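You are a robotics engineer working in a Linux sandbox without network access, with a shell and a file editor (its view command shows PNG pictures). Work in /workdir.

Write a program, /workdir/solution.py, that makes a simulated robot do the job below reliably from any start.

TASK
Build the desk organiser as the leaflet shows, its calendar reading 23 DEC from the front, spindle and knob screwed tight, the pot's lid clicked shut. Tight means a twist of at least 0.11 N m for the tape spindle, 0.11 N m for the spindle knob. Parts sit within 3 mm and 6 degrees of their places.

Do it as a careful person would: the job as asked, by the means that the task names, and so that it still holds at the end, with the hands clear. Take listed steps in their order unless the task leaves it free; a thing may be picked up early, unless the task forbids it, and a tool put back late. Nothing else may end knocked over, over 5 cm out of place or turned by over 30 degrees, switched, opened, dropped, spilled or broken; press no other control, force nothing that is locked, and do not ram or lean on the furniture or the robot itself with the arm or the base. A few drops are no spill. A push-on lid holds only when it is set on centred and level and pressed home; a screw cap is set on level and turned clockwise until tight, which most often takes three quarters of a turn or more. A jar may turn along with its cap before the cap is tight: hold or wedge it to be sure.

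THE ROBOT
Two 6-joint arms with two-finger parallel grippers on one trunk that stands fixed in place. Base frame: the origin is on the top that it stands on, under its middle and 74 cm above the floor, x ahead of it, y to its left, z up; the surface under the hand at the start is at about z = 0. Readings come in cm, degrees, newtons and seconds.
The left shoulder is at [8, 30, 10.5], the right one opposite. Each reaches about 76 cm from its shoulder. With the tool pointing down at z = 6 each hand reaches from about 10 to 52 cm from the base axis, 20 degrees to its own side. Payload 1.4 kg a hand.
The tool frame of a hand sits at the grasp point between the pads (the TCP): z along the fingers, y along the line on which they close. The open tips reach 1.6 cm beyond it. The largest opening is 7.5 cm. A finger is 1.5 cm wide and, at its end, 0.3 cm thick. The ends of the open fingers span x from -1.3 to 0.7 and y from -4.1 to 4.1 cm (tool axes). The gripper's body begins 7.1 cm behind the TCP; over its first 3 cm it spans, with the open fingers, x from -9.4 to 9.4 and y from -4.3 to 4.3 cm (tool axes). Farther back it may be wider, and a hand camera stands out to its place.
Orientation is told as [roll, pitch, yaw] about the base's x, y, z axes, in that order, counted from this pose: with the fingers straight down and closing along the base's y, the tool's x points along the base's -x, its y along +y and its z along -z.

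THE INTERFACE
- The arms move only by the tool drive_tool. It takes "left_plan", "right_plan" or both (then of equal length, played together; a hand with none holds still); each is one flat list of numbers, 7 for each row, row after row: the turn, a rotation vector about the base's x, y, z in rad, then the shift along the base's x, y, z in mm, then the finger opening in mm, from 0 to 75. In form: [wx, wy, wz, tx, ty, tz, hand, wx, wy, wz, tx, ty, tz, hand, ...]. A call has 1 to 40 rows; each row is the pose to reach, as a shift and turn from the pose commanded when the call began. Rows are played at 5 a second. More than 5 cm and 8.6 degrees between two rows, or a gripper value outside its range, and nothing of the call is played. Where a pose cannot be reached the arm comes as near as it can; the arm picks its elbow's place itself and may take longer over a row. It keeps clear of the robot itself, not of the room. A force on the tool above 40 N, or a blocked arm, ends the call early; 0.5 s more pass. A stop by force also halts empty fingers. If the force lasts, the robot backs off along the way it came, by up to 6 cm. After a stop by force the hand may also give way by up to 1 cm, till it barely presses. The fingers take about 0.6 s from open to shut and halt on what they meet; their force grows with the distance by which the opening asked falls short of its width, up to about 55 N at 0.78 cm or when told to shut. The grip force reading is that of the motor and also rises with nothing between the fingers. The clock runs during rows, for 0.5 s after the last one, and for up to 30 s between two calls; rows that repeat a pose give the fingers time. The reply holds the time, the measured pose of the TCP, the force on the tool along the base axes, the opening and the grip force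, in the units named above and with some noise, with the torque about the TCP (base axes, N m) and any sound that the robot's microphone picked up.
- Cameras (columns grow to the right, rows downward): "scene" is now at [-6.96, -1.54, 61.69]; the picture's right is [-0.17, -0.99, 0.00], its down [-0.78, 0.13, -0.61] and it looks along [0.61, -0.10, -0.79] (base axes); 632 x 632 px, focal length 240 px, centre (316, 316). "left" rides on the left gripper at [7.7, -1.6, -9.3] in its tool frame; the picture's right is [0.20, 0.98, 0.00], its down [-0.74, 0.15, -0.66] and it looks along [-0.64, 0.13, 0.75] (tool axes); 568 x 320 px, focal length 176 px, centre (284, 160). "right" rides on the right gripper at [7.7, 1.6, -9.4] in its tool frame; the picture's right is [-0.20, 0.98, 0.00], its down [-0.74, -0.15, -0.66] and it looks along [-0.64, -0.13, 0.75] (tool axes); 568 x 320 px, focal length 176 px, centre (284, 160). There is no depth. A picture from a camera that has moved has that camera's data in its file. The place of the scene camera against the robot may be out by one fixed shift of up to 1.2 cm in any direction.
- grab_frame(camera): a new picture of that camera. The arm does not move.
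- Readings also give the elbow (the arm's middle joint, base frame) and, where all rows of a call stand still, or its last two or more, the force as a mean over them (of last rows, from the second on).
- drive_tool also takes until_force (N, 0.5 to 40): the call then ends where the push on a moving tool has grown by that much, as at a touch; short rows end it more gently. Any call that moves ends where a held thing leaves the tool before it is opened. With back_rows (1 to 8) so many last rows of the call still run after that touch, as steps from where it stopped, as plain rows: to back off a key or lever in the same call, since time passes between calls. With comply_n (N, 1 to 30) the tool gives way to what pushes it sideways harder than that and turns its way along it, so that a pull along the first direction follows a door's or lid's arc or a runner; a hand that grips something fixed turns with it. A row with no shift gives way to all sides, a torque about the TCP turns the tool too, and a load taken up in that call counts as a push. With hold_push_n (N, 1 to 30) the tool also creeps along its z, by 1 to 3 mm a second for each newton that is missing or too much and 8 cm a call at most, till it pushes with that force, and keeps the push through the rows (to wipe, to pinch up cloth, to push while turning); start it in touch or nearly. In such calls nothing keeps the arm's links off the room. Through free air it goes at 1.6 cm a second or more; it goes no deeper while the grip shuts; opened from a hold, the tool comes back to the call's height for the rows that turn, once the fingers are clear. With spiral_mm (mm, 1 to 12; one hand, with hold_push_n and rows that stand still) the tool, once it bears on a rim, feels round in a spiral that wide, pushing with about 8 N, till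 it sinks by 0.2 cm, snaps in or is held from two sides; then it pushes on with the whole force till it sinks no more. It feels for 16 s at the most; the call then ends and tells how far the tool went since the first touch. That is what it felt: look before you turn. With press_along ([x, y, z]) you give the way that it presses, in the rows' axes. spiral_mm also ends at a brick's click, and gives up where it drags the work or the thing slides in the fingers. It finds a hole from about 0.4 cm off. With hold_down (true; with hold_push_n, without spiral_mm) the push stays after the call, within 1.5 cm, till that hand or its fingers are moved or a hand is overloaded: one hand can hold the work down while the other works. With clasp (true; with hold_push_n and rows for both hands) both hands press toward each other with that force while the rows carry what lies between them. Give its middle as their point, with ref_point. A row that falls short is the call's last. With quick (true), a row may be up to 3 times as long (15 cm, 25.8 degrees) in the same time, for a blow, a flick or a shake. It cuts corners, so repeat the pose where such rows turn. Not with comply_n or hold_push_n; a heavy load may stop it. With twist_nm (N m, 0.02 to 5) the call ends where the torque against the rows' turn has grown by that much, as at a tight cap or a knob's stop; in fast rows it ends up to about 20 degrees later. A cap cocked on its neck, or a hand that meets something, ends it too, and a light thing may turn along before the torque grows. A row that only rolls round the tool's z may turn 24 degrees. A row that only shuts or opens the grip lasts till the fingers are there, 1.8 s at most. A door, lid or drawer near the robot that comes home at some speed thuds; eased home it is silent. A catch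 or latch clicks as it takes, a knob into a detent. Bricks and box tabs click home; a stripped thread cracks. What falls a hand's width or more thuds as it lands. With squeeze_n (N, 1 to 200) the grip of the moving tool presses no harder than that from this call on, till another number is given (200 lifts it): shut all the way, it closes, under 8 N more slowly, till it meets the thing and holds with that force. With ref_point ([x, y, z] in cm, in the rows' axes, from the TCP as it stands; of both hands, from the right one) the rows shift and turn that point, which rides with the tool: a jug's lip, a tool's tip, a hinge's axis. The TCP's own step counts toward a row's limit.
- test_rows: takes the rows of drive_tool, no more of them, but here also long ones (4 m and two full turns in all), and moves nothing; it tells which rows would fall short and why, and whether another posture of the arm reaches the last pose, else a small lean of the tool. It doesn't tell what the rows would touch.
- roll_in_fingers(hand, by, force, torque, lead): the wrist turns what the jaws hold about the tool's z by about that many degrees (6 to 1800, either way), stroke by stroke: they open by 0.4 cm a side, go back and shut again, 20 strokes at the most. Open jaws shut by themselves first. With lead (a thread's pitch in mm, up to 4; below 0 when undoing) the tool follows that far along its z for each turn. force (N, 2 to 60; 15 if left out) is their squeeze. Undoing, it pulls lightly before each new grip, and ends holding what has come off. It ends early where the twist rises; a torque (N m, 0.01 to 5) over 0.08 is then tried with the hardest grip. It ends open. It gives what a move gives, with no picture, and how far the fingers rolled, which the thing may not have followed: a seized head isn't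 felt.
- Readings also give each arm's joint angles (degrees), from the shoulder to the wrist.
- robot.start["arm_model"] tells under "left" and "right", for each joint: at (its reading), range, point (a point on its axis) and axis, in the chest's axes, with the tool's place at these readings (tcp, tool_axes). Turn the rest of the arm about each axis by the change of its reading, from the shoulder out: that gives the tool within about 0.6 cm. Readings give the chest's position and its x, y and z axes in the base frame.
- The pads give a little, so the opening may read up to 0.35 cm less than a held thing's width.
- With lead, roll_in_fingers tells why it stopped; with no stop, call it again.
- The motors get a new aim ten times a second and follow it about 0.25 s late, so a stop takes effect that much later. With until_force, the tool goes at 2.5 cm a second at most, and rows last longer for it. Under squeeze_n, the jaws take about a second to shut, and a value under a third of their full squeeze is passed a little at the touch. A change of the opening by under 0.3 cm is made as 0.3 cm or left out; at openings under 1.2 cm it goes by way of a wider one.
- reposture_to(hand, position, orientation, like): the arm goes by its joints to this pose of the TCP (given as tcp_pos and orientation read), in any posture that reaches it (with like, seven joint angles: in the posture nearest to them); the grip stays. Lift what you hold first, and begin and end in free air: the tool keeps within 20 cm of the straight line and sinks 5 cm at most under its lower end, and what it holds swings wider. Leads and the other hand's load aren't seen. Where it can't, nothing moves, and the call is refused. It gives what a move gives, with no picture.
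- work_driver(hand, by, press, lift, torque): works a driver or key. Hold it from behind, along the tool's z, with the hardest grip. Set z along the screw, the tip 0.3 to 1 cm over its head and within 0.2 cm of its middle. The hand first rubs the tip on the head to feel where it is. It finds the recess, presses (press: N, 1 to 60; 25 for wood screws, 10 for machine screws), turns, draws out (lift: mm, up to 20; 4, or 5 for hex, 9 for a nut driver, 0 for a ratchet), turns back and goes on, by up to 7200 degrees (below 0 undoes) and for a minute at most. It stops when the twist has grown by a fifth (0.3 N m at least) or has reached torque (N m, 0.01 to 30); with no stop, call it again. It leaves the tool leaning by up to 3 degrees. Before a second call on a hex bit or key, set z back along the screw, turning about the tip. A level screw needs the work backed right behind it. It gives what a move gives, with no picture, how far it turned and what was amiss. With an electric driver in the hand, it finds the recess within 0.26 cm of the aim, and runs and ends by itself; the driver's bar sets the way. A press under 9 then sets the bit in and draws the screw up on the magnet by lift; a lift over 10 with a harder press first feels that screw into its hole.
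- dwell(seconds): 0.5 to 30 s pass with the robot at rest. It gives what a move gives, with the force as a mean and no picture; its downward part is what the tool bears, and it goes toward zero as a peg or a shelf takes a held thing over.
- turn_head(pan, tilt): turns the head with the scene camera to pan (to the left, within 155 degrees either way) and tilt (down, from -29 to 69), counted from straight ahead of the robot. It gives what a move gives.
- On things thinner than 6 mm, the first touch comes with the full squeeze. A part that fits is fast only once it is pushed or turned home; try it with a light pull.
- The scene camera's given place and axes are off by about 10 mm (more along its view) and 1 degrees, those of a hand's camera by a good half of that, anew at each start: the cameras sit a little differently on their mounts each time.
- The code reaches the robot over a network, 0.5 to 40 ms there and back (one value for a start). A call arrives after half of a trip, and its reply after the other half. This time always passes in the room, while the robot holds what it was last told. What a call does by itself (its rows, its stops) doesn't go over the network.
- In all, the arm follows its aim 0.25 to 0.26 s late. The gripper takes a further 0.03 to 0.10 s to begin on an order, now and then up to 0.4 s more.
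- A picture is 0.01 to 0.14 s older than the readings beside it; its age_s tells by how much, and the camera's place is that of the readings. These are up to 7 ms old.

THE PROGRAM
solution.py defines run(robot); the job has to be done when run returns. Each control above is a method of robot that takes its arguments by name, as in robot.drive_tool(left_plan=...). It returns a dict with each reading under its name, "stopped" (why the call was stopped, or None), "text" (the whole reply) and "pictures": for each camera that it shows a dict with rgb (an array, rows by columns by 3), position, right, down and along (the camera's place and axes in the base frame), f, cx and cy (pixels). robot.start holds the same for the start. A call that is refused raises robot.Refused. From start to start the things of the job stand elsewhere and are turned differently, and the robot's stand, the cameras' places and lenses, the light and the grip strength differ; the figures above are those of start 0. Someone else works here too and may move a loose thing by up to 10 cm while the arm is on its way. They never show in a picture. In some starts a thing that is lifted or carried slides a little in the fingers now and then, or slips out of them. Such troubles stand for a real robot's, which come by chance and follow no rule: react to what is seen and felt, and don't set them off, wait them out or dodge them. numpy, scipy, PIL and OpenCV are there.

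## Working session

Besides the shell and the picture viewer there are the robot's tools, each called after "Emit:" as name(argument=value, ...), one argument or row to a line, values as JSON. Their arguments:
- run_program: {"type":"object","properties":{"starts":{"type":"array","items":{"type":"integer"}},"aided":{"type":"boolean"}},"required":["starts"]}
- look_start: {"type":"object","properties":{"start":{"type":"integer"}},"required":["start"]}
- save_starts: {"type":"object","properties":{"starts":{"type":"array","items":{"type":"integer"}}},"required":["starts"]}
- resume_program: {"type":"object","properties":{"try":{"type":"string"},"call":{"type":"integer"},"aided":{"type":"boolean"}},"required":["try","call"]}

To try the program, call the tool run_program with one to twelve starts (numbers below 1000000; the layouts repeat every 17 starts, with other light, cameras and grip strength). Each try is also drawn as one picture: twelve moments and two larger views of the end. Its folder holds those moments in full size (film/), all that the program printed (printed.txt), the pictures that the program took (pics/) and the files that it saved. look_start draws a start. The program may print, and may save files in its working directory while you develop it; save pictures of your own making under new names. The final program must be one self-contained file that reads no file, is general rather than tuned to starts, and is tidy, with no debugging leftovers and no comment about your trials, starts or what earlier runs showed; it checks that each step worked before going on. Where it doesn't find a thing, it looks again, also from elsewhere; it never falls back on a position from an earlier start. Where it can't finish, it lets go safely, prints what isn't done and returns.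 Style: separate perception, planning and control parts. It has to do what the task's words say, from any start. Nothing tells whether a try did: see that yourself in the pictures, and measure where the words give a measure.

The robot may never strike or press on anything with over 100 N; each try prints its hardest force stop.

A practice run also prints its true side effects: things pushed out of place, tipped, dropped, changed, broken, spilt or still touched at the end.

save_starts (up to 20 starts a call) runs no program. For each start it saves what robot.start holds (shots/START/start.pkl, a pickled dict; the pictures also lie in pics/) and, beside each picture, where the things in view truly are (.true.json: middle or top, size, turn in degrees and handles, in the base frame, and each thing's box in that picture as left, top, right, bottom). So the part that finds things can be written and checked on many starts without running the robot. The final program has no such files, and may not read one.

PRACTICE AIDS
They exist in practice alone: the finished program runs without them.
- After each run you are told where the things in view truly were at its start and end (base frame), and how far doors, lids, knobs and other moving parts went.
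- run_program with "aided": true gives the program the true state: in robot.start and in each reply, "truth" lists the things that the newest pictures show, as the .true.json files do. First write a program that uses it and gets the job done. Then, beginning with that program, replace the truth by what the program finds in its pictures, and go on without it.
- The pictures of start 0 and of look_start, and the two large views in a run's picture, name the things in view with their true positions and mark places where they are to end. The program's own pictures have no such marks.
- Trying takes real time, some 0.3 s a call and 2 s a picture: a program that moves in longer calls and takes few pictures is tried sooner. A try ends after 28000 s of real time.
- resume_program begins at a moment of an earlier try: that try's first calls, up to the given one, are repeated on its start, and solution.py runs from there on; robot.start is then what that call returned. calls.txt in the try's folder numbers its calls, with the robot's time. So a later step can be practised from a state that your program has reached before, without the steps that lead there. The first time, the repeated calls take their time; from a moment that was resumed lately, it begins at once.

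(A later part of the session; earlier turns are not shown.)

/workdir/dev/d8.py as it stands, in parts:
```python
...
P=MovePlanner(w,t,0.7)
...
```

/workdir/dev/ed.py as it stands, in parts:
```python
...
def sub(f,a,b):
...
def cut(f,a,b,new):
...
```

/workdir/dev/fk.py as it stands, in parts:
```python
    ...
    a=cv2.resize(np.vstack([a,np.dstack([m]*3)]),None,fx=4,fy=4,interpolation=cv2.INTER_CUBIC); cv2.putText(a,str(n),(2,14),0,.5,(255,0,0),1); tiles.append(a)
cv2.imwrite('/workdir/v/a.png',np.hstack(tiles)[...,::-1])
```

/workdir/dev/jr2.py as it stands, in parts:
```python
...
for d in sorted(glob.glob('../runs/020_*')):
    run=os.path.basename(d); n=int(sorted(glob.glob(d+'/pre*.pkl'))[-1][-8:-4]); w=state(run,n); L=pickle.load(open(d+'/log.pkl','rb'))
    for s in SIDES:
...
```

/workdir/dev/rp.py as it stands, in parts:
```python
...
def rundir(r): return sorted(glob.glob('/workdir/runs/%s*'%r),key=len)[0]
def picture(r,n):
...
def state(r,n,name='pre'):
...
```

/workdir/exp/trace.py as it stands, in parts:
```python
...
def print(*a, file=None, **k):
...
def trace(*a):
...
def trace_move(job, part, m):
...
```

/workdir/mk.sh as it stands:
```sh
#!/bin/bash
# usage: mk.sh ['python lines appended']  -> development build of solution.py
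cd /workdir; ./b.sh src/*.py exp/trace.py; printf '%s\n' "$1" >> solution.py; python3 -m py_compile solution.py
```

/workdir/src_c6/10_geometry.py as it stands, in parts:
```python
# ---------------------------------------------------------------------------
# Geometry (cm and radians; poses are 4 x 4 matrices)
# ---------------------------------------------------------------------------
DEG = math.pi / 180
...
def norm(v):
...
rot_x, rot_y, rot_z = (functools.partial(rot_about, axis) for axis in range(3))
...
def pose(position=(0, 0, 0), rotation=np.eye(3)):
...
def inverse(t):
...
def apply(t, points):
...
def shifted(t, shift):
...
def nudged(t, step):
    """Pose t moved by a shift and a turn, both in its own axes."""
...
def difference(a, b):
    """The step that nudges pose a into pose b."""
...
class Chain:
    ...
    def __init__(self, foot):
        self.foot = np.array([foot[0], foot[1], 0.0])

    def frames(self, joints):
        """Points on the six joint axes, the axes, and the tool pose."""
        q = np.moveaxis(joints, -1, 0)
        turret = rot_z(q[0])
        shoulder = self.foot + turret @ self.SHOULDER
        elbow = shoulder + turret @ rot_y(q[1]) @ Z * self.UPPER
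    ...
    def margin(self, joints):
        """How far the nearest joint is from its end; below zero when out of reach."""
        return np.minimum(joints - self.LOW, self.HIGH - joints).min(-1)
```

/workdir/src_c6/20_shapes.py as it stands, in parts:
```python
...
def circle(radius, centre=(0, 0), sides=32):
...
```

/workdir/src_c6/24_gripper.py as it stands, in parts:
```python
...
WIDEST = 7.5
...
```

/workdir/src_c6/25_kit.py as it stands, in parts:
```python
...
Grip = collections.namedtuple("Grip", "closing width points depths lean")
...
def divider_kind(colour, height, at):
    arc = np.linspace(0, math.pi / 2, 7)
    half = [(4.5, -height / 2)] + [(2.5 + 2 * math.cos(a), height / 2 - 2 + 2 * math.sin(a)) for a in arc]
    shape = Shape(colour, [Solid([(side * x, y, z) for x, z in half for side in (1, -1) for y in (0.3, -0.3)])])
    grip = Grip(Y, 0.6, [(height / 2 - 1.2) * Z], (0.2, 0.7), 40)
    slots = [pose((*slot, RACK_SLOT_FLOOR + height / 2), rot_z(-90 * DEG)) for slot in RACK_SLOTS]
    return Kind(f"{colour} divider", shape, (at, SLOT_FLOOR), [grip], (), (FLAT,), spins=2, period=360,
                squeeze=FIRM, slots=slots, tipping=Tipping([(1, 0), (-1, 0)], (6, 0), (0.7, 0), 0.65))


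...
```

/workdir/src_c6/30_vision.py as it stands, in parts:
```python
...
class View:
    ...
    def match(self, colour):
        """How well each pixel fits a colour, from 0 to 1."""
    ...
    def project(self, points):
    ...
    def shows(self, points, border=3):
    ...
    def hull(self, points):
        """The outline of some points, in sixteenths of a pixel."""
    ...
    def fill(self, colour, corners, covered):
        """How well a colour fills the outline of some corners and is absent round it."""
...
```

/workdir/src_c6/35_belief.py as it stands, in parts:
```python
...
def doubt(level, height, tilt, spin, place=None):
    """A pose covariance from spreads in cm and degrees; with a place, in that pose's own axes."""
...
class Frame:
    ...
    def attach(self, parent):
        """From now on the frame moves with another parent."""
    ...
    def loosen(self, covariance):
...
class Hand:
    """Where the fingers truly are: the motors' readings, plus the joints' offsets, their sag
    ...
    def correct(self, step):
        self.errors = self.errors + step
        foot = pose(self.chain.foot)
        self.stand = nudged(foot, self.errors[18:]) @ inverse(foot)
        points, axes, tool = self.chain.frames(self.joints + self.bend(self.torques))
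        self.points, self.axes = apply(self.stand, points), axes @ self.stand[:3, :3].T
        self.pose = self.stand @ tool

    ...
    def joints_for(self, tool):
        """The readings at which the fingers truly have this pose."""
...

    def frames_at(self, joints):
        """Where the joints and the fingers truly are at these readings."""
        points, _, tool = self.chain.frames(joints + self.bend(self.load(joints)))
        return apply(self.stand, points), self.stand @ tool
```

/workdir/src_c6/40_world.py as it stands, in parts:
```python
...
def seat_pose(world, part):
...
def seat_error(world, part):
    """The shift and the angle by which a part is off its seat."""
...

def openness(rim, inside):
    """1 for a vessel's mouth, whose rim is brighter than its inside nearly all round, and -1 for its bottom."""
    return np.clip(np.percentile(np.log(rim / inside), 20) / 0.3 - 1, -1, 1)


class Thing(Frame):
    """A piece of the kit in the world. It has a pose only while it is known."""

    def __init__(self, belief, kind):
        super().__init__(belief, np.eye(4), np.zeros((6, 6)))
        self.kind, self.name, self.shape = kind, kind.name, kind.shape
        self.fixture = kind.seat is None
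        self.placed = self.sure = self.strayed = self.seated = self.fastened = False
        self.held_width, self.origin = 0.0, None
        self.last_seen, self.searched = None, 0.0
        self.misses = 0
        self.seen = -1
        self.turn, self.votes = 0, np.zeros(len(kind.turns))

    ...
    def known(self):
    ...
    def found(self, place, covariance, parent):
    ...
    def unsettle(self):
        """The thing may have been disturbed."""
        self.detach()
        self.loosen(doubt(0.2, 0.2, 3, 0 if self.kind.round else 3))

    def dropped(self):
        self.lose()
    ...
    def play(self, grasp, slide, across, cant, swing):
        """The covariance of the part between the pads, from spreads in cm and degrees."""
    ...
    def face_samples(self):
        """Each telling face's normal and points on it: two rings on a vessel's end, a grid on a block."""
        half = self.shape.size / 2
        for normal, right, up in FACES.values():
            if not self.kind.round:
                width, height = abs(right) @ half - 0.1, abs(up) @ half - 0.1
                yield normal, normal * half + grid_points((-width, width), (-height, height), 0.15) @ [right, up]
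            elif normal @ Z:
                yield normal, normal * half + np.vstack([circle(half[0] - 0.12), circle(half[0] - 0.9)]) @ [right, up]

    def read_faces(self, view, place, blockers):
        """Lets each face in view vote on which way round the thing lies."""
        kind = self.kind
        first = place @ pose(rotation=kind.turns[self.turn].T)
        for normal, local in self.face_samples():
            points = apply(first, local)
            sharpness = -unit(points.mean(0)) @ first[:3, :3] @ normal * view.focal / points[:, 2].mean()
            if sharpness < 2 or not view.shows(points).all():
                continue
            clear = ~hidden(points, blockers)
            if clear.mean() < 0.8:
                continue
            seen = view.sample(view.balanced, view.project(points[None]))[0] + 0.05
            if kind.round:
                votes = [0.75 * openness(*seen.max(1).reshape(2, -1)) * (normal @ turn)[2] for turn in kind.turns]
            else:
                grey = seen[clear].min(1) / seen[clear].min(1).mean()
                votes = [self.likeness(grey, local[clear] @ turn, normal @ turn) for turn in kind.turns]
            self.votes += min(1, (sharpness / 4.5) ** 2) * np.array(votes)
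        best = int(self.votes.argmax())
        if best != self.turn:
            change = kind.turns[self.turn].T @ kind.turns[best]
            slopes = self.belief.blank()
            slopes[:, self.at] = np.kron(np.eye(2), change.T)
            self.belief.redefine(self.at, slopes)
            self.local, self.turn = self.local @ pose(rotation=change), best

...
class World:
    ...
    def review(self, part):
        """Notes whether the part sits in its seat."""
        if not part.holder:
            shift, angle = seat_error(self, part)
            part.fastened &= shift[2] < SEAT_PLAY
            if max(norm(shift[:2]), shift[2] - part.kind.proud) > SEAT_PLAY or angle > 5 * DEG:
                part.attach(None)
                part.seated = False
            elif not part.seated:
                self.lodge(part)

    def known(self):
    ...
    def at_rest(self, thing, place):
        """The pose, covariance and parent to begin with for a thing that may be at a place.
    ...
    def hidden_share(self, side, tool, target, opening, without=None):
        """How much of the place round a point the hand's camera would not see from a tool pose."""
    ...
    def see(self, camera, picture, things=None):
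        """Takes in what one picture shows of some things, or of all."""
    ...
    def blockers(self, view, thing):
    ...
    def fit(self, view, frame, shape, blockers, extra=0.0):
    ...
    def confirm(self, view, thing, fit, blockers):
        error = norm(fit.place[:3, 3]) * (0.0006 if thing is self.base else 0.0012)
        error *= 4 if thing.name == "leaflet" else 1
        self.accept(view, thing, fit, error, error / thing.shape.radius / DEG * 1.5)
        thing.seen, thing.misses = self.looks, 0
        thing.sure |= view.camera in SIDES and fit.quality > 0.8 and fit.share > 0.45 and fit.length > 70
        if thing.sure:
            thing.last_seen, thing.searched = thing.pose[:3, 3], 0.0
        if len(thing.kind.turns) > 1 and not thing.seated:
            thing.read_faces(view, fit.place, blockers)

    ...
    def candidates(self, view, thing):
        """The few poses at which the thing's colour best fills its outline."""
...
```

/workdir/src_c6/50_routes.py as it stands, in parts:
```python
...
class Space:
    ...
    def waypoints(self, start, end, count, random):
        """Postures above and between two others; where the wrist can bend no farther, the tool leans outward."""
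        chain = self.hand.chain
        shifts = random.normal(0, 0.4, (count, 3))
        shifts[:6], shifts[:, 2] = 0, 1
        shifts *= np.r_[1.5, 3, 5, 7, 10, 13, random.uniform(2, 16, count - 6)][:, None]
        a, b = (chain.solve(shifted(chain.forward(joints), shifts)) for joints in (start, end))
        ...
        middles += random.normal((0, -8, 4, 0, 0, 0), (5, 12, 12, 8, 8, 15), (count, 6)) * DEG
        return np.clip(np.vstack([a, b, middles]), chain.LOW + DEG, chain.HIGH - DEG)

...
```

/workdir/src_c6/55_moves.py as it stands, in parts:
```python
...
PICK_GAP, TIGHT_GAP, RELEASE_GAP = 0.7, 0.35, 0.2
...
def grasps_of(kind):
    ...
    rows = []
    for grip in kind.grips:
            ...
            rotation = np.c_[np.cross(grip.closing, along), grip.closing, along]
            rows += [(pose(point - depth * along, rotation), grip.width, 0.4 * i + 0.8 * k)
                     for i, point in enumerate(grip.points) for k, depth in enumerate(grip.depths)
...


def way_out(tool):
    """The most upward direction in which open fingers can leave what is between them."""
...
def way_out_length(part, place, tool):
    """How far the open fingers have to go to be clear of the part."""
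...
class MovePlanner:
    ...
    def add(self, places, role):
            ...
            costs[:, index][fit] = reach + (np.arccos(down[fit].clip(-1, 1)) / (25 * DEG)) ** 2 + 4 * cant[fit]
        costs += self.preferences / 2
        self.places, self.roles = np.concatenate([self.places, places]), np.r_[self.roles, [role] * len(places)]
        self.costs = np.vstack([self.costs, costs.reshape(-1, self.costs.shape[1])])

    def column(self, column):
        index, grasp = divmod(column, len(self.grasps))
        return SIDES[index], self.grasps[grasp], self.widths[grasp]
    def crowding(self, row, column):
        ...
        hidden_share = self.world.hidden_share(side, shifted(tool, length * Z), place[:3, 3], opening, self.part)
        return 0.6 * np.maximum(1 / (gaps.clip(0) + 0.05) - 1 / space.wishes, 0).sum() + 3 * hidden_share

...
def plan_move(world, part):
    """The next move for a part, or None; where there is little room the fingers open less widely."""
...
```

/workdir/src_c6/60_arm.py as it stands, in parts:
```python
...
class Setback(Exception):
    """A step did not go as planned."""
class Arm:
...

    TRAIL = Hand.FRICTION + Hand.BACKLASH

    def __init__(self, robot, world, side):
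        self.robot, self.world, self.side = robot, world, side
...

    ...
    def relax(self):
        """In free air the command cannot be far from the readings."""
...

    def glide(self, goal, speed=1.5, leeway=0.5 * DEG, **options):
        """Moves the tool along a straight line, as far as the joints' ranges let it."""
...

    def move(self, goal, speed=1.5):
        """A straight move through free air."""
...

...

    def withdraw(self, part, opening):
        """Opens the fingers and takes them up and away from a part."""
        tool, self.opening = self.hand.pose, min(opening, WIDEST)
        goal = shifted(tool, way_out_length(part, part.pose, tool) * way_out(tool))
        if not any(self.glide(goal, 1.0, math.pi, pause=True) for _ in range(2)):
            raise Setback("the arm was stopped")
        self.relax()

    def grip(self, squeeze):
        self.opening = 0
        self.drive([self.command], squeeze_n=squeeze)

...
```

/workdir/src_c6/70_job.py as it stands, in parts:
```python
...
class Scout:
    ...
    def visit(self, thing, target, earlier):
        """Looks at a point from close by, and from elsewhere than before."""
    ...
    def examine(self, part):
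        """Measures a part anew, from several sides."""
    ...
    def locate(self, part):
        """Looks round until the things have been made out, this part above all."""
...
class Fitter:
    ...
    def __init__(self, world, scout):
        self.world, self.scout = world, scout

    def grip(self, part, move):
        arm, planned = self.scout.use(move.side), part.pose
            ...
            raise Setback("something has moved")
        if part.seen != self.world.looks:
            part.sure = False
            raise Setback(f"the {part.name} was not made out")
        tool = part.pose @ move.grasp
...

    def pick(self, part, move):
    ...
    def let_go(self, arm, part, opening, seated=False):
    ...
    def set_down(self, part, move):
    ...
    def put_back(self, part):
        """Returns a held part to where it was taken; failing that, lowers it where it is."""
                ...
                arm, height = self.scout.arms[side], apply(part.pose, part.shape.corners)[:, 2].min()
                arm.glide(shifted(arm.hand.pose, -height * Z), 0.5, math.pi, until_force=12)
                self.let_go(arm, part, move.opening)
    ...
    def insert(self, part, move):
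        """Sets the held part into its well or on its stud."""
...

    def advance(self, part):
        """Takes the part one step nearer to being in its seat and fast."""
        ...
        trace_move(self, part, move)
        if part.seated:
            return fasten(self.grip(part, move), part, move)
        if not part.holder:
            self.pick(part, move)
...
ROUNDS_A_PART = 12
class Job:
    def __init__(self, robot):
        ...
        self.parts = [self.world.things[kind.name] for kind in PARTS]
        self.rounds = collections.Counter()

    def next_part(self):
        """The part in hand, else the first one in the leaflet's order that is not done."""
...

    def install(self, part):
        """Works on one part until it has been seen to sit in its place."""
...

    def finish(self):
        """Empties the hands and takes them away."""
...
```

```bash
cd /workdir; cat dev/ed.py; grep -n "LOW\|HIGH" src/*.py dev/p3.py | grep -v "^src/10"; cat > /tmp/e1.py <<'E'
import sys; sys.path.insert(0,'/workdir/dev')
from ed import *
# joint ranges
sub('10','''        self.foot = np.array([foot[0], foot[1], 0.0])
''','''        self.foot = np.array([foot[0], foot[1], 0.0])
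        self.low, self.high = self.LOW, self.HIGH

    def allow_for(self, offsets):
        """Narrows the ranges, which hold for the readings as well as for the true angles."""
        self.low, self.high = self.LOW - np.minimum(offsets, 0), self.HIGH - np.maximum(offsets, 0)
''')
sub('10','''        """How far the nearest joint is from its end; below zero when out of reach."""
        return np.minimum(joints - self.LOW, self.HIGH - joints).min(-1)''','''        """How far the nearest joint is from its end; below zero when out of reach.
        A nearly straight elbow adds little to the reach, so its last degrees count less."""
        return np.minimum((joints - self.low) / (1, 1, 3, 1, 1, 1), self.high - joints).min(-1)''')
sub('35','''        self.errors = self.errors + step
''','''        self.errors = self.errors + step
        self.chain.allow_for(self.errors[:6])
''')
sub('35','''    def frames_at(self, joints):''','''    def joints_near(self, tools, leeway):
        """The readings for some poses; at the end of the reach the fingers lean outward, by leeway at most."""
        leans = np.linspace(0, leeway, 25)[:, None]
        heading = rot_z(np.arctan2(*(tools[:, :2, 3] - self.chain.foot[:2]).T[::-1]))
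        joints = self.joints_for(pose(tools[:, :3, 3], heading @ rot_y(-leans) @ heading.swapaxes(1, 2) @ tools[:, :3, :3]))
        lack = abs(joints - joints.clip(self.chain.low, self.chain.high)).sum(-1)
        return joints[(lack + 0.3 * leans).argmin(0), np.arange(len(tools))]

    def frames_at(self, joints):''')
sub('50','chain.LOW + DEG, chain.HIGH - DEG','chain.low + 2 * DEG, chain.high - 2 * DEG')
cut('60','    def glide(self','    def move(self','''    def glide(self, goal, speed=1.5, leeway=DEG, **options):
        """Moves the tool along a straight line, as far as the joints' ranges let it."""
        here, step = self.hand.joints, difference(self.hand.pose, goal)
        shares = np.linspace(0, 1, 3 + int(2 * norm(step[:3]) + 20 * norm(step[3:])))[1:]
        path = self.hand.joints_near(np.array([nudged(self.hand.pose, share * step) for share in shares]), leeway)
        within = path.clip(np.minimum(self.chain.low, here), np.maximum(self.chain.high, here))
        if abs(path - within).max() > leeway:
            raise Setback("a place is out of reach")
        return self.play(np.vstack([here, within]), speed, **options)

''')
cut('60','    def withdraw(self','    def grip(self','''    def withdraw(self, part, opening):
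        """Opens the fingers and takes them up and away from a part."""
        tool, self.opening = self.hand.pose, min(opening, WIDEST)
        goal = shifted(tool, (way_out_length(part, part.pose, tool) + 0.6) * way_out(tool))
        for _ in range(3):
            if self.glide(goal, 1.0, self.FREE_LEAN, pause=True) and self.hand.pose[2, 3] > goal[2, 3] - 0.5:
                return self.relax()
        raise Setback("the fingers did not come clear")

''')
sub('60','''    TRAIL = Hand.FRICTION + Hand.BACKLASH
''','''    TRAIL = Hand.FRICTION + Hand.BACKLASH
    FREE_LEAN = 24 * DEG
''')
sub('70','0.5, math.pi, until_force=12','0.5, arm.FREE_LEAN, until_force=12')
# vessels
cut('40','def openness','class Thing','''def openness(rim, inside, upward):
    """1 for a vessel's mouth, whose inside is much darker than its rim, and -1 for its bottom.
    A bottom that faces sideways is in the shade, and somewhat dark as well."""
    return np.clip((np.log(rim).mean() - np.log(inside).mean() - 0.45 + 0.3 * upward) / 0.25, -1, 1)


''')
sub('40','''        """Each telling face's normal and points on it: two rings on a vessel's end, a grid on a block."""''','''        """Each telling face's normal and points on it: rings on a vessel's end, a grid on a block."""''')
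sub('40','np.vstack([circle(half[0] - 0.12), circle(half[0] - 0.9)]) @ [right, up]','np.vstack([circle(half[0] - inset) for inset in (0.12, 0.9, 1.4, 1.9)]) @ [right, up]')
sub('40','''                votes = [0.75 * openness(*seen.max(1).reshape(2, -1)) * (normal @ turn)[2] for turn in kind.turns]
''','''                rings = seen.max(1).reshape(4, -1)
                mouth = openness(rings[0], rings[1:], abs(self.pose[2, 2]))
                votes = [0.75 * mouth * (normal @ turn)[2] for turn in kind.turns]
''')
sub('40','if len(thing.kind.turns) > 1 and not thing.seated:','if len(thing.kind.turns) > 1 and not (thing.seated or thing.holder):')
sub('40','''        self.loosen(doubt(0.2, 0.2, 3, 0 if self.kind.round else 3))
''','''        self.loosen(doubt(0.2, 0.2, 3, 0 if self.kind.round else 3))
        self.votes = np.maximum(self.votes, self.votes.max() - 1.5)
''')
sub('40','''                part.attach(None)
                part.seated = False
            elif not part.seated:''','''                if part.seated:
                    part.unsettle()
            elif not part.seated:''')
sub('40','''        self.misses = 0
        self.seen = -1
''','''        self.misses, self.seen, self.failures = 0, -1, []
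''')
# divider grasps
sub('25','grip = Grip(Y, 0.6, [(height / 2 - 1.2) * Z], (0.2, 0.7), 40)','grip = Grip(Y, 0.6, [(height / 2 - 1.2) * Z + x * X for x in (0, 2.3, -2.3)], (0.2, 0.7), 55)')
sub('55','grip.width, 0.4 * i + 0.8 * k)','grip.width, 0.4 * i + 0.8 * k + 1.5 * abs(point[0]))')
# planner
sub('55','''        costs += self.preferences / 2
''','''        costs += self.preferences / 2
        for failure in self.part.failures:
            near = np.linalg.norm(tools[:, :2, 3] - failure[:2, 3], axis=1) < 4
            likeness = np.exp(((tools[:, :3, :3] * failure[:3, :3]).sum((1, 2)) - 3) / 0.15)
            costs[rows, :, columns] += (2 * near * likeness)[:, None]
''')
sub('55','.sum() + 3 * hidden_share','.sum() + 3 * hidden_share + 6 * hidden_share ** 4 * (not seat)')
# control
sub('70','''        if part.seen != self.world.looks:
            part.sure = False
''','''        screened = self.world.hidden_share(arm.side, arm.hand.pose, planned[:3, 3], move.opening, part) > 0.6
        if part.seen < self.world.looks - screened:
            part.sure = False
''')
cut('70','    def advance(self, part):','# ---------------------------------------------------------------------------\n# The job','''    def reconsider(self, part):
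        """With no move in sight: empties the hand, and looks anew at the part and at its seat."""
        if part.holder:
            self.put_back(part)
        for place in (part.pose, seat_pose(self.world, part)):
            self.scout.visit(self.world.base, place[:3, 3], self.outlooks)

    def perform(self, part, move):
        fasten = self.screw if part.kind.fastening == "screw" else self.click
        if part.seated:
            return fasten(self.grip(part, move), part, move)
        if not part.holder:
            self.pick(part, move)
        if move.spot is not None:
            self.set_down(part, move)
        elif part.kind.fastening:
            fasten(self.insert(part, move), part, move)
        else:
            self.let_go(self.insert(part, move), part, move.width + 2 * RELEASE_GAP, True)

    def advance(self, part):
        """Takes the part one step nearer to being in its seat and fast."""
        world = self.world
        self.scout.locate(part)
        world.review(part)
        if not (part.holder or part.seated) and norm(seat_error(world, part)[0]) < 1.5:
            self.scout.examine(part)
            world.review(part)
        if part.done:
            return
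        move = plan_move(world, part)
        if move is None:
            self.reconsider(part)
            raise Setback(f"there is no way to take the {part.name} to its place")
        trace_move(self, part, move)
        try:
            self.perform(part, move)
        except Setback:
            part.failures.append(world.hands[move.side].pose)
            raise


''')
sub('70','''        self.world, self.scout = world, scout
''','''        self.world, self.scout = world, scout
        self.outlooks = []
''')
cut('70','    def install(self, part):','    def finish(self):','''    def review(self):
        for part in self.parts:
            if part.known and part.seated:
                self.world.review(part)

    def work_on(self, part):
        """One round of work on a part. After a setback the next round begins from what is then known."""
        self.rounds[part] += 1
        if self.rounds[part] > ROUNDS_A_PART:
            raise Setback(f"the {part.name} could not be fitted ({self.trouble})")
        try:
            self.fitter.advance(part)
        except Setback as setback:
            self.trouble = setback
            trace("SETBACK", setback)
        self.review()

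    def inspect(self):
        """Looks over the organiser once more, and checks each part's seat."""
        earlier = []
        for x in (-10, 0, 10):
            self.scout.visit(self.world.base, apply(self.world.base.pose, (x, 0, 4)), earlier)
        self.review()
        trace("final", *[(part.name, part.seen > self.world.looks - 3, seat_error(self.world, part)[0], round(seat_error(self.world, part)[1] / DEG, 1)) for part in self.parts])

    def assemble(self):
        while part := self.next_part():
            self.work_on(part)
            if not self.next_part():
                self.inspect()

''')
sub('70','''        self.rounds = collections.Counter()
''','''        self.rounds, self.trouble = collections.Counter(), "it did not stay in its place"
''')
E
python3 /tmp/e1.py; ./mk.sh ''; cat dev/p3.py; cd dev; head -12 t1.py
```

```text
import os
os.chdir('/workdir/src')
def sub(f,a,b):
    f=[x for x in os.listdir('.') if x.startswith(f)][0]; s=open(f).read(); assert s.count(a)==1,(f,s.count(a),a); open(f,'w').write(s.replace(a,b))
def cut(f,a,b,new):
    f=[x for x in os.listdir('.') if x.startswith(f)][0]; s=open(f).read(); assert s.count(a)==1,(f,s.count(a),a); i=s.index(a); j=s.index(b,i+1) if b else len(s); open(f,'w').write(s[:i]+new+s[j:])
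src/50_routes.py:103:        return np.clip(np.vstack([a, b, middles]), chain.LOW + DEG, chain.HIGH - DEG)
src/60_arm.py:87:        path = np.clip(path, self.chain.LOW, self.chain.HIGH)
from rp import *
# p3.py RUN... : plans the whole job offline from a run's first snapshot
def plan_all(run,only=None):
    n=int(sorted(glob.glob(rundir(run)+'/snap*.pkl'))[0][-8:-4]); w=state(run,n,'snap'); out=[]
    for s in SIDES: w.hands[s].follow(w.hands[s].chain.forward(w.hands[s].joints_for(PARKED[s])))
    scout=types.SimpleNamespace(world=w,arms={s:types.SimpleNamespace(hand=h,chain=h.chain) for s,h in w.hands.items()}); fitter=Fitter(w,scout)
    for k in PARTS:
        t=w.things[k.name]
        if not t.known: print(run,k.name,'unknown'); continue
        t.attach(None); line=''; t0=time.time()
        for i in range(4 if not only or any(o in k.name for o in only) else 0):
            m=plan_move(w,t)
            if m is None: line+=' NO PLAN '+str(t.pose[:3,3].round(1)); break
            dest=m.spot if m.spot is not None else seat_pose(w,t)@m.spin
            h=w.hands[m.side]; a=t.pose@m.grasp; b=dest@m.grasp; S=Space(w,m.side,t,True); S.blind=False
            lean=lambda T: round(math.acos(min(1,-T[2,2]))/DEG)
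            line+=' %s%d>%d%s'%(m.side[0],lean(a),lean(b),'(tight)'*bool(m.opening<min(m.width+1,7.4)))
            goal=shifted(dest,2*Z)
            if m.spot is None:
                t.parent=h; t.local=inverse(m.grasp); h.opening=m.width; ways=fitter.seatings(t,m); h.opening=WIDEST; goal=ways[0].over_opening(k.entry+2); t.parent=None
                if k.tipping is not LEVEL: line+=' '+''.join('(%.0f,%.0f)'%tuple(x.toward[:2]) for x in ways[:1])+'x%d'%len(ways)
            r=S.route(h.joints_for(shifted(a,2.5*Z)),h.joints_for(goal@m.grasp),loaded_body(m.width,t,inverse(m.grasp)))
            if r is None: line+=' NO ROUTE'
            t.local=dest
            if m.spot is None: break
        if line and (k.tipping is not LEVEL or 'NO' in line or 'tight' in line or i): out.append(k.name+line+(' %ds'%(time.time()-t0))*(time.time()-t0>4))
        t.local=seat_pose(w,t); w.review(t); t.fastened=True
    print(run,'; '.join(out),flush=True)
if __name__=='__main__':
    for r in sys.argv[1:]: plan_all(r)
from lib import *
import time
NAME={'organiser base':'base','month bar':'month bar','clip pot':'pot','clip pot lid':'lid','tape spindle':'spindle'}
def compare(w,tr):
    o=[]
    for t in w.things.values():
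        if not t.known: o.append(t.name+':MISSING'); continue
        key={'base':'base','divider':'divider','cup':'cup','cube':'cube','bar':'bar','pot':'clip pot','roll':'roll','lid':'lid','spindle':'spindle'}.get(t.name.split()[-1])
        c=[x for x in tr if key and x['name'].endswith(key)]
        if not c: continue
        b=w.base.pose; tb=tr[0]; G=pose(tb['centre'][:2]+[0],rot_z(tb['yaw']*DEG))@inverse(b)
        d=min(norm((apply(G,t.pose[:3,3])-x['centre'])[:2]) for x in c)
```

```bash
cd /workdir/dev; export OMP_NUM_THREADS=1; cat lib.py | head -8; (python3 p3.py 020_start34 020_start37 020_start38 020_start39 020_start40 020_start43 > /tmp/a.txt &  python3 p3.py 020_start44 020_start48 020_start52 020_start54 020_start58 020_start69 > /tmp/b.txt; wait); cat /tmp/a.txt /tmp/b.txt | sed 's/ divider/D/g; s/ cup/C/g; s/([-0-9,]*)//g'; python3 d4.py 020_start58 339 "yellow divider" | head -7;  python3 d4.py 020_start44 353 "teal cube" | head -7; grep -v "settle" ../runs/020_start52/log.txt | head -70 | cut -c1-150 | grep -v "^  look"
```

```text
import sys,glob
trace=trace_view=trace_move=lambda *a:None
exec('\n'.join(open(f).read() for f in sorted(glob.glob('/workdir/src/*.py'))))
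from util import *
np.set_printoptions(precision=3,suppress=True,linewidth=200)
def cam_pose(p):
    u,_,vt=np.linalg.svd(np.c_[p['right'],p['down'],p['along']]); return pose(p['position'],u@vt)
def read_pose(r,s): return pose(r[s+'_tcp_pos'],Rotation.from_euler('xyz',r[s+'_orientation'],degrees=True).as_matrix()@TOOL_DOWN)
020_start34 tealD l15>15 x1; orangeD l8>8 x1; yellowD l7>8 x1; whiteD l7>8 x2; teal cube r15>15 x3; orange cube l0>0 r0>0 x3; month bar l15>15 x3; pot r0>0 x3; tealC r0>0 x3; orangeC r8>7 x3; yellowC r0>0 x3
020_start37 blue roll NO PLAN [ 41.3 -58.7   1.1]; tealD l15>15 x1; orangeD l8>8 x1; yellowD l8>8 x2; whiteD l0>0 x1; teal cube l0>0 l45>45 l15>15 x3 13s; orange cube l0>0 r15>15 x3 5s; month bar l15>15 x3; pot r0>0 x3; tealC r16>15 r38>53 x3; orangeC r0>0 x3; yellowC r0>0 x3
020_start38 tealD l15>15 x1; orangeD l15>15 x1; yellowD l8>8 x1; whiteD l7>8 x2; teal cube l0>0 l45>45 r8>7 x3 6s; orange cube l0>0 r0>0 x3; month bar l15>15 x2; pot r0>0 x3; tealC r0>0 x3; orangeC r1>0 x3; yellowC r1>0 x3
020_start39 tealD l15>15 x1; orangeD l8>8 x1; yellowD l8>8 x1; whiteD l8>8 x2; teal cube l8>8 x3; orange cube l0>0 r0>0 x3; month bar l15>15 x3; pot r0>0 x3; tealC r0>0 x3; orangeC r0>0 x3; yellowC r0>0 x3
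020_start40 tealD l15>15 x1; orangeD l8>7 x1; yellowD l8>7 x1; whiteD l8>7 x2; teal cube l15>15 x3; orange cube l0>0 r0>0 x3; month bar l15>15 x3; pot r0>0 x3; tealC r0>0 x3; orangeC r17>30 x3; yellowC r6>8 x3
020_start43 tealD l23>22 x1; orangeD l15>15 x2; yellowD l7>7 x1; whiteD l8>7 x2; teal cube l15>15 x3; orange cube l1>0 r15>15 x3 4s; month bar l15>15 x3; pot r0>0 x3; tealC r8>8 x3; orangeC r0>0 x3; yellowC r0>0 x3
020_start44 tealD l15>15 x1; orangeD l8>7 x1; yellowD l8>7 x1; whiteD l8>7 x2; teal cube r7>8 l8>7 x3; orange cube l0>0 r0>0 x3; month bar l14>15 x3; pot r0>0 x3; tealC r0>0 x3; orangeC r18>30 x3; yellowC r8>22 x3
020_start48 knob r11>15 r0>0; tealD l23>22 x1; orangeD l15>15 x1; yellowD l7>7 x1; whiteD l7>7 x2; teal cube l15>15 x3; orange cube l0>0 r0>0 x3 4s; month bar l0>0 r0>0 x3; pot r0>0 x3; tealC r1>0 x3; orangeC r16>30 x3; yellowC r3>0 x3
020_start52 tealD l15>15 x1; orangeD l7>8 x1; yellowD l7>8 x1; whiteD l8>8 x2; teal cube r45>45 x2; orange cube l1>0 r0>0 x3; month bar l15>15 x2; pot r2>0 x3; tealC r23>23 l38>53 x3; orangeC r0>0 x3; yellowC r12>8 x3
020_start54 tealD l15>15 x1; orangeD l8>8 x1; yellowD l8>8 x2; whiteD l0>0 x1; teal cube l1>0 r45>45 r23>22 x3 12s; orange cube l0>0 r15>15 x3 5s; month bar l15>15 x3; pot r0>0 x3; tealC r8>8 r38>53 x3; orangeC r0>0 x3; yellowC r0>0 x3
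020_start58 tealD l15>15 x1; orangeD l8>8 x1; yellowD r45>45 x2; whiteD l6>0 x2; teal cube l7>8 x3; orange cube l10>15 x3; month bar l8>8 x3; pot r0>0 x3; tealC r0>0 x3; orangeC r0>0 x3; yellowC r0>0 x3
020_start69 tealD l15>15 x1; orangeD l7>8 x1; yellowD l7>8 x1; whiteD l7>8 x2; teal cube r45>45 x2; orange cube l0>0 r0>0 x3; month bar l15>15 x3; pot r0>0 x3; tealC r18>15 r38>53 x3; orangeC r0>0 x3; yellowC r12>8 x3
[] [17.3  31.53  3.64] [[0.03, 1.0, 0.01], [-1.0, 0.03, 0.01], [0.01, -0.01, 1.0]] [-0.]
src 148 seat 112
('right', '[17.4 29.1  5.8] lean 45 yaw  92', True) 0.3542511463165283 98 4
source 60 2 [6.9 7.1 inf]
seat 38 34 [0.3 0.3 0.5]
spot 0 0 []
18.427414489358632
[] [39.51 -8.34  1.79] [[-0.37, 0.93, 0.01], [-0.93, -0.37, -0.0], [-0.0, -0.01, 1.0]] [39.  21.9  0.5 32.4 16.5  2.9  9.8 21.5 20.1  3.   5.4  3.6  3.1 19.4 19.5  7.2 28.3 75.3 24.5 11.6  1.6  0.7 15.9 22.6]
src 100 seat 116
('right', '[39.2 -8.2  3.2] lean 15 yaw -22', True) 3.916970729827881 197 1730
source 92 5 [ 7.6 10.1 10.4]
seat 80 42 [1.  1.1 1.3]
spot 25 10 [0.5 0.5 0.9]
18.255622497785776
  view spindle [ 20.  -54.    2.5] right
  view spindle [ 14.  -45.    2.5] right
  view spindle [ 20.  -63.    2.5] right
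  view knob [ 33.44 -68.07   0.62] right
  view pink roll [ 40.38 -66.38   0.73] right
  view teal cube [41.07  7.37  1.8 ] right
  view month bar [21.75 18.01  2.93] right
  view yellow divider [21.42 30.95  3.65] left
  view spindle [ 37.99 -57.99   2.07] right
  view spindle [ 32.  -39.    2.5] right
  view spindle [ 11.  -36.    2.5] None
  view spindle [28.82 13.9   1.95] left
  view spindle [28.84 13.89  1.96] left
  view spindle [28.85 13.89  1.96] left
  view spindle [37.98 13.52  3.32] left
  view spindle [ 47.  -57.    2.5] right
  view spindle [ 38.  -36.    2.5] right
  view spindle [ 11.  -42.    2.5] right
  view spindle [ 53.  -30.    2.5] right
  view spindle [ 29.  -39.    2.5] right
  view spindle [ 20.  -60.    2.5] right
  view spindle [ 53.  -21.    2.5] right
  view spindle [ 47.  -60.    2.5] right
  view spindle [ 32.  -42.    2.5] right
  SETBACK the spindle was not found
  view spindle [11.  39.   2.5] left
  view spindle [ 17.  -60.    2.5] right
MOVE call 74 cpu 32 spindle right [ 28.8 -52.9   4.6] lean0 yaw-140 -> [ 21.4 -30.7   5.8] lean0 yaw9 seat
  pick spindle seen True [-0.06  0.01  0.04] [-0.01 -0.14  0.  ]
  gripped 2.48 2.6
  grasped None
  merits [0.76]
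  held True True [-0.02 -0.01  0.03  0.17 -0.11  0.  ] [0.   0.22 3.12]
  lead [0. 0. 0.]
  held True True [-0.02 -0.01  0.03  0.09  0.02  0.  ] [-0.02  0.08  1.54]
```

```bash
cd /workdir/dev; export OMP_NUM_THREADS=1; python3 d8.py 020_start58 339 "yellow divider" | awk '{ if ($(NF-2)>-0.2) print }' | head -24; cat > d9.py <<'E'
from rp import *
run,name=sys.argv[1],sys.argv[2]; N=int(sys.argv[3]); true=state(run,N,'snap').things[name].pose; tiles=[]
for f in sorted(glob.glob(rundir(run)+'/pre*.pkl')):
    n=int(f[-8:-4])
    if n>N: break
    w=state(run,n); cam,p=picture(run,n); v=w.see(cam,p); t=w.things[name]; P=inverse(w.cameras[cam].pose)@true
    if not v.shows(P[None,:3,3],10).all(): continue
    c=v.project(P[:3,3]); s=5*v.focal/P[2,3]; M=np.array([[80/s,0,80-c[0]*80/s],[0,80/s,80-c[1]*80/s]]); im=cv2.warpAffine(v.rgb,M,(160,160),flags=cv2.INTER_CUBIC)
    if cam!='scene': im=im[::-1,::-1].copy()
    was=t.known; t.placed=False; places,cov=w.candidates(v,t); near=[round(norm(x[:3,3]-true[:3,3]),1) for x in places]
    t.found(*w.at_rest(t,true)); F=w.fit(v,t,t.shape,w.blockers(v,t)); t.placed=False; fill=v.fill(t.kind.key_colour,apply(F.place,t.kind.key_corners),cov)
    print(n,cam,'px/cm %.1f'%(v.focal/P[2,3]),'known',was,'cands',near,'q %.2f share %.2f fill %.2f'%(F.quality,F.share,fill))
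    cv2.putText(im,str(n),(2,12),0,.5,(255,0,0),1); tiles.append(im)
while len(tiles)%8: tiles.append(0*tiles[0])
cv2.imwrite('/workdir/v/a.png',np.vstack([np.hstack(tiles[i:i+8]) for i in range(0,len(tiles),8)])[...,::-1])
E
python3 d9.py 020_start52 spindle 74
```

```text
left [17.4 29.2  5.9] lean 22 yaw -88 [-42. -13. 138.  71. -15.  45.] margin 7.4 table 4.2 own -0.1 obs 2.2
left [17.4 29.   6.3] lean 22 yaw -88 [-42. -14. 137.  72. -15.  45.] margin 7.4 table 4.6 own 0.1 obs 2.6
left [17.4 29.1  5.9] lean 30 yaw -88 [-46.  -6. 137.  72. -18.  40.] margin 6.4 table 4.2 own 0.3 obs 1.3
left [17.4 28.9  6.3] lean 30 yaw -88 [-46.  -6. 136.  73. -18.  39.] margin 6.4 table 4.6 own 0.4 obs 1.3
left [17.4 29.1  5.9] lean 37 yaw -88 [-49.   1. 136.  73. -21.  35.] margin 5.3 table 4.2 own 0.6 obs 0.4
left [17.4 28.8  6.3] lean 37 yaw -88 [-50.   1. 135.  75. -21.  34.] margin 5.2 table 4.6 own 0.7 obs 0.8
left [17.3 31.4  5.8] lean 45 yaw -88 [-47.   5. 139.  73. -26.  34.] margin 5.5 table 3.0 own -0.0 obs -0.1
left [17.3 31.1  6.2] lean 45 yaw -88 [-48.   5. 138.  74. -26.  33.] margin 5.3 table 3.4 own 0.1 obs -0.1
left [17.4 29.1  5.8] lean 45 yaw -88 [-51.   9. 134.  75. -24.  30.] margin 4.1 table 3.0 own 0.8 obs -0.0
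left [17.4 28.8  6.2] lean 45 yaw -88 [-52.   9. 133.  76. -24.  30.] margin 3.9 table 3.4 own 1.0 obs -0.0
left [17.3 31.4  5.8] lean 52 yaw -88 [-49.  13. 138.  74. -29.  29.] margin 4.8 table 1.7 own 0.1 obs -0.7
left [17.3 31.   6.1] lean 52 yaw -88 [-50.  13. 136.  76. -28.  28.] margin 4.5 table 2.0 own 0.3 obs -0.4
left [17.4 29.1  5.8] lean 52 yaw -88 [-53.  16. 133.  77. -26.  26.] margin 2.9 table 1.7 own 1.1 obs -0.7
left [17.4 28.7  6.1] lean 52 yaw -88 [-54.  16. 132.  78. -26.  25.] margin 2.6 table 2.0 own 1.3 obs -0.4
left [17.3 34.   6.3] lean 15 yaw  92 [ 47. -17. 137.  71.  10. -44.] margin 8.5 table 4.6 own -0.1 obs 3.0
left [17.3 33.9  5.9] lean 23 yaw  92 [ 51. -10. 137.  71.  14. -38.] margin 7.3 table 4.2 own 0.2 obs 2.6
left [17.3 34.1  6.3] lean 23 yaw  92 [ 51. -10. 135.  72.  14. -38.] margin 7.3 table 4.6 own 0.3 obs 3.0
left [17.3 33.9  5.8] lean 30 yaw  92 [ 54.  -3. 135.  73.  17. -33.] margin 6.0 table 4.2 own 0.5 obs 2.6
left [17.3 34.2  6.3] lean 30 yaw  92 [ 54.  -3. 134.  74.  17. -33.] margin 5.9 table 4.6 own 0.6 obs 3.0
left [17.3 32.   6.2] lean 38 yaw  92 [ 53.   0. 137.  74.  22. -32.] margin 5.4 table 4.6 own -0.1 obs 3.0
left [17.3 34.   5.8] lean 38 yaw  92 [ 57.   5. 133.  74.  20. -29.] margin 4.6 table 4.2 own 0.8 obs 2.6
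left [17.3 34.3  6.2] lean 38 yaw  92 [ 57.   5. 132.  75.  19. -28.] margin 4.5 table 4.6 own 1.0 obs 3.0
left [17.3 31.7  5.8] lean 45 yaw  92 [ 55.   8. 136.  74.  24. -28.] margin 4.6 table 2.9 own 0.0 obs 2.5
left [17.3 32.   6.2] lean 45 yaw  92 [ 56.   8. 135.  76.  24. -27.] margin 4.4 table 3.2 own 0.2 obs 2.9
7 scene px/cm 4.1 known False cands [12.2, 36.6, 39.8, 16.1, 7.5, 88.1] q 0.79 share 0.98 fill 0.36
9 right px/cm 6.8 known False cands [12.0, 14.5, 5.7, 2.8, 11.1, 8.8] q 0.82 share 0.97 fill 0.52
11 right px/cm 5.7 known False cands [9.7, 7.9, 9.6, 3.1, 3.8, 5.7] q 0.67 share 0.83 fill 0.63
15 scene px/cm 4.1 known False cands [98.0, 96.9, 12.0, 15.8, 18.9, 66.6] q 0.78 share 0.98 fill 0.38
26 left px/cm 3.3 known False cands [4.9, 10.2, 21.4, 15.6, 8.9, 10.6] q 0.96 share 0.81 fill 0.50
31 right px/cm 6.4 known False cands [22.0, 12.9, 30.9, 22.9, 11.6, 11.9] q 0.80 share 0.98 fill 0.58
33 scene px/cm 4.1 known False cands [96.9, 15.6, 66.5, 11.6, 66.6, 96.1] q 0.76 share 0.98 fill 0.38
41 scene px/cm 4.1 known False cands [15.6, 96.6, 66.6, 66.5, 66.6, 67.0] q 0.76 share 0.98 fill 0.41
43 left px/cm 2.5 known False cands [21.1, 18.9, 35.3, 32.9, 8.2, 18.3] q 0.00 share 0.00 fill 0.00
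46 right px/cm 8.4 known False cands [10.9, 11.0, 9.3, 9.8, 7.2, 10.8] q 0.96 share 0.97 fill 0.65
50 scene px/cm 4.1 known False cands [6.9, 15.1, 96.9, 11.2, 16.1, 12.4] q 0.78 share 0.98 fill 0.38
52 right px/cm 5.1 known False cands [11.0, 16.7, 13.5, 1.9, 19.5, 66.0] q 0.74 share 0.76 fill 0.54
56 right px/cm 4.8 known False cands [7.0, 10.5, 6.4, 11.3, 10.9, 13.1] q 0.88 share 0.98 fill 0.57
58 scene px/cm 4.1 known False cands [96.2, 12.8, 12.8, 6.9, 98.0, 66.6] q 0.77 share 0.98 fill 0.38
60 right px/cm 6.8 known False cands [69.2, 67.4, 59.3, 8.6, 16.5, 10.8] q 0.93 share 0.98 fill 0.00
62 right px/cm 6.6 known False cands [14.4, 5.3, 6.7, 9.4, 10.8, 21.8] q 0.87 share 0.77 fill 0.51
66 scene px/cm 4.1 known False cands [96.2, 6.9, 7.0, 6.9, 15.6, 98.0] q 0.75 share 0.98 fill 0.39
74 right px/cm 9.7 known False cands [8.9, 2.7, 0.1, 4.4, 8.5, 12.9] q 0.84 share 0.97 fill 0.79
```

View /workdir/v/a.png

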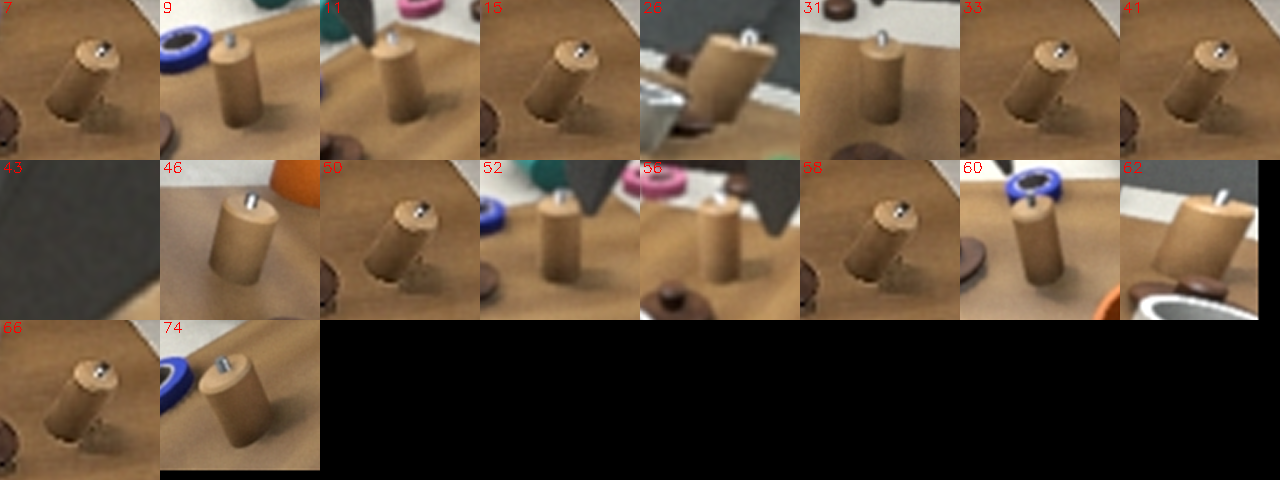

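```bash
cd /workdir/dev; export OMP_NUM_THREADS=1; cat > d10.py <<'E'
from rp import *
run,name=sys.argv[1],sys.argv[2]; N=int(sys.argv[3]); true=state(run,N,'snap').things[name].pose; tiles=[]
for n in map(int,sys.argv[4:]):
    w=state(run,n); cam,p=picture(run,n); v=w.see(cam,p); t=w.things[name]; back=inverse(w.cameras[cam].pose); t.placed=False
    places,cov=w.candidates(v,t); im=cv2.resize(v.rgb,None,fx=2,fy=2,interpolation=cv2.INTER_CUBIC); m=cv2.resize((255*v.match('metal')*~cov).astype('u1'),None,fx=2,fy=2,interpolation=0)[...,None].repeat(3,2)
    print(n,t.strayed,[round(v.fill('metal',apply(back@x,t.kind.key_corners),cov),2) for x in places+[true]],[x[:3,3].round(0) for x in places])
    for x in places+[true]:
        for a in (im,m): cv2.polylines(a,[2*v.hull(apply(back@x,t.shape.corners))+16],True,(255,0,0) if x is not true else (0,255,0),1,shift=4)
    if cam=='scene': im,m=[a[400:1040,128:] for a in (im,m)]
    else: im,m=im[::-1,::-1],m[::-1,::-1]
    tiles.append(cv2.resize(np.hstack([im,m]),None,fx=.8,fy=.8,interpolation=cv2.INTER_AREA))
cv2.imwrite('/workdir/v/a.png',np.vstack(tiles)[...,::-1])
E
python3 d10.py 020_start52 spindle 74 15 46
```

```text
15 True [np.float32(0.68), np.float32(0.67), np.float32(0.66), np.float32(0.66), np.float32(0.61), np.float32(0.58), np.float32(0.39)] [array([21., 45.,  1.]), array([20., 44.,  1.]), array([ 19., -46.,   2.]), array([ 14., -49.,   1.]), array([ 41., -39.,   1.]), array([32., 14.,  3.])]
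46 True [np.float32(0.53), np.float32(0.52), np.float32(0.51), np.float32(0.51), np.float32(0.49), np.float32(0.48), np.float32(0.61)] [array([ 20., -59.,   2.]), array([ 38., -59.,   2.]), array([ 38., -52.,   2.]), array([ 38., -56.,   2.]), array([ 22., -56.,   2.]), array([ 38., -58.,   2.])]
```

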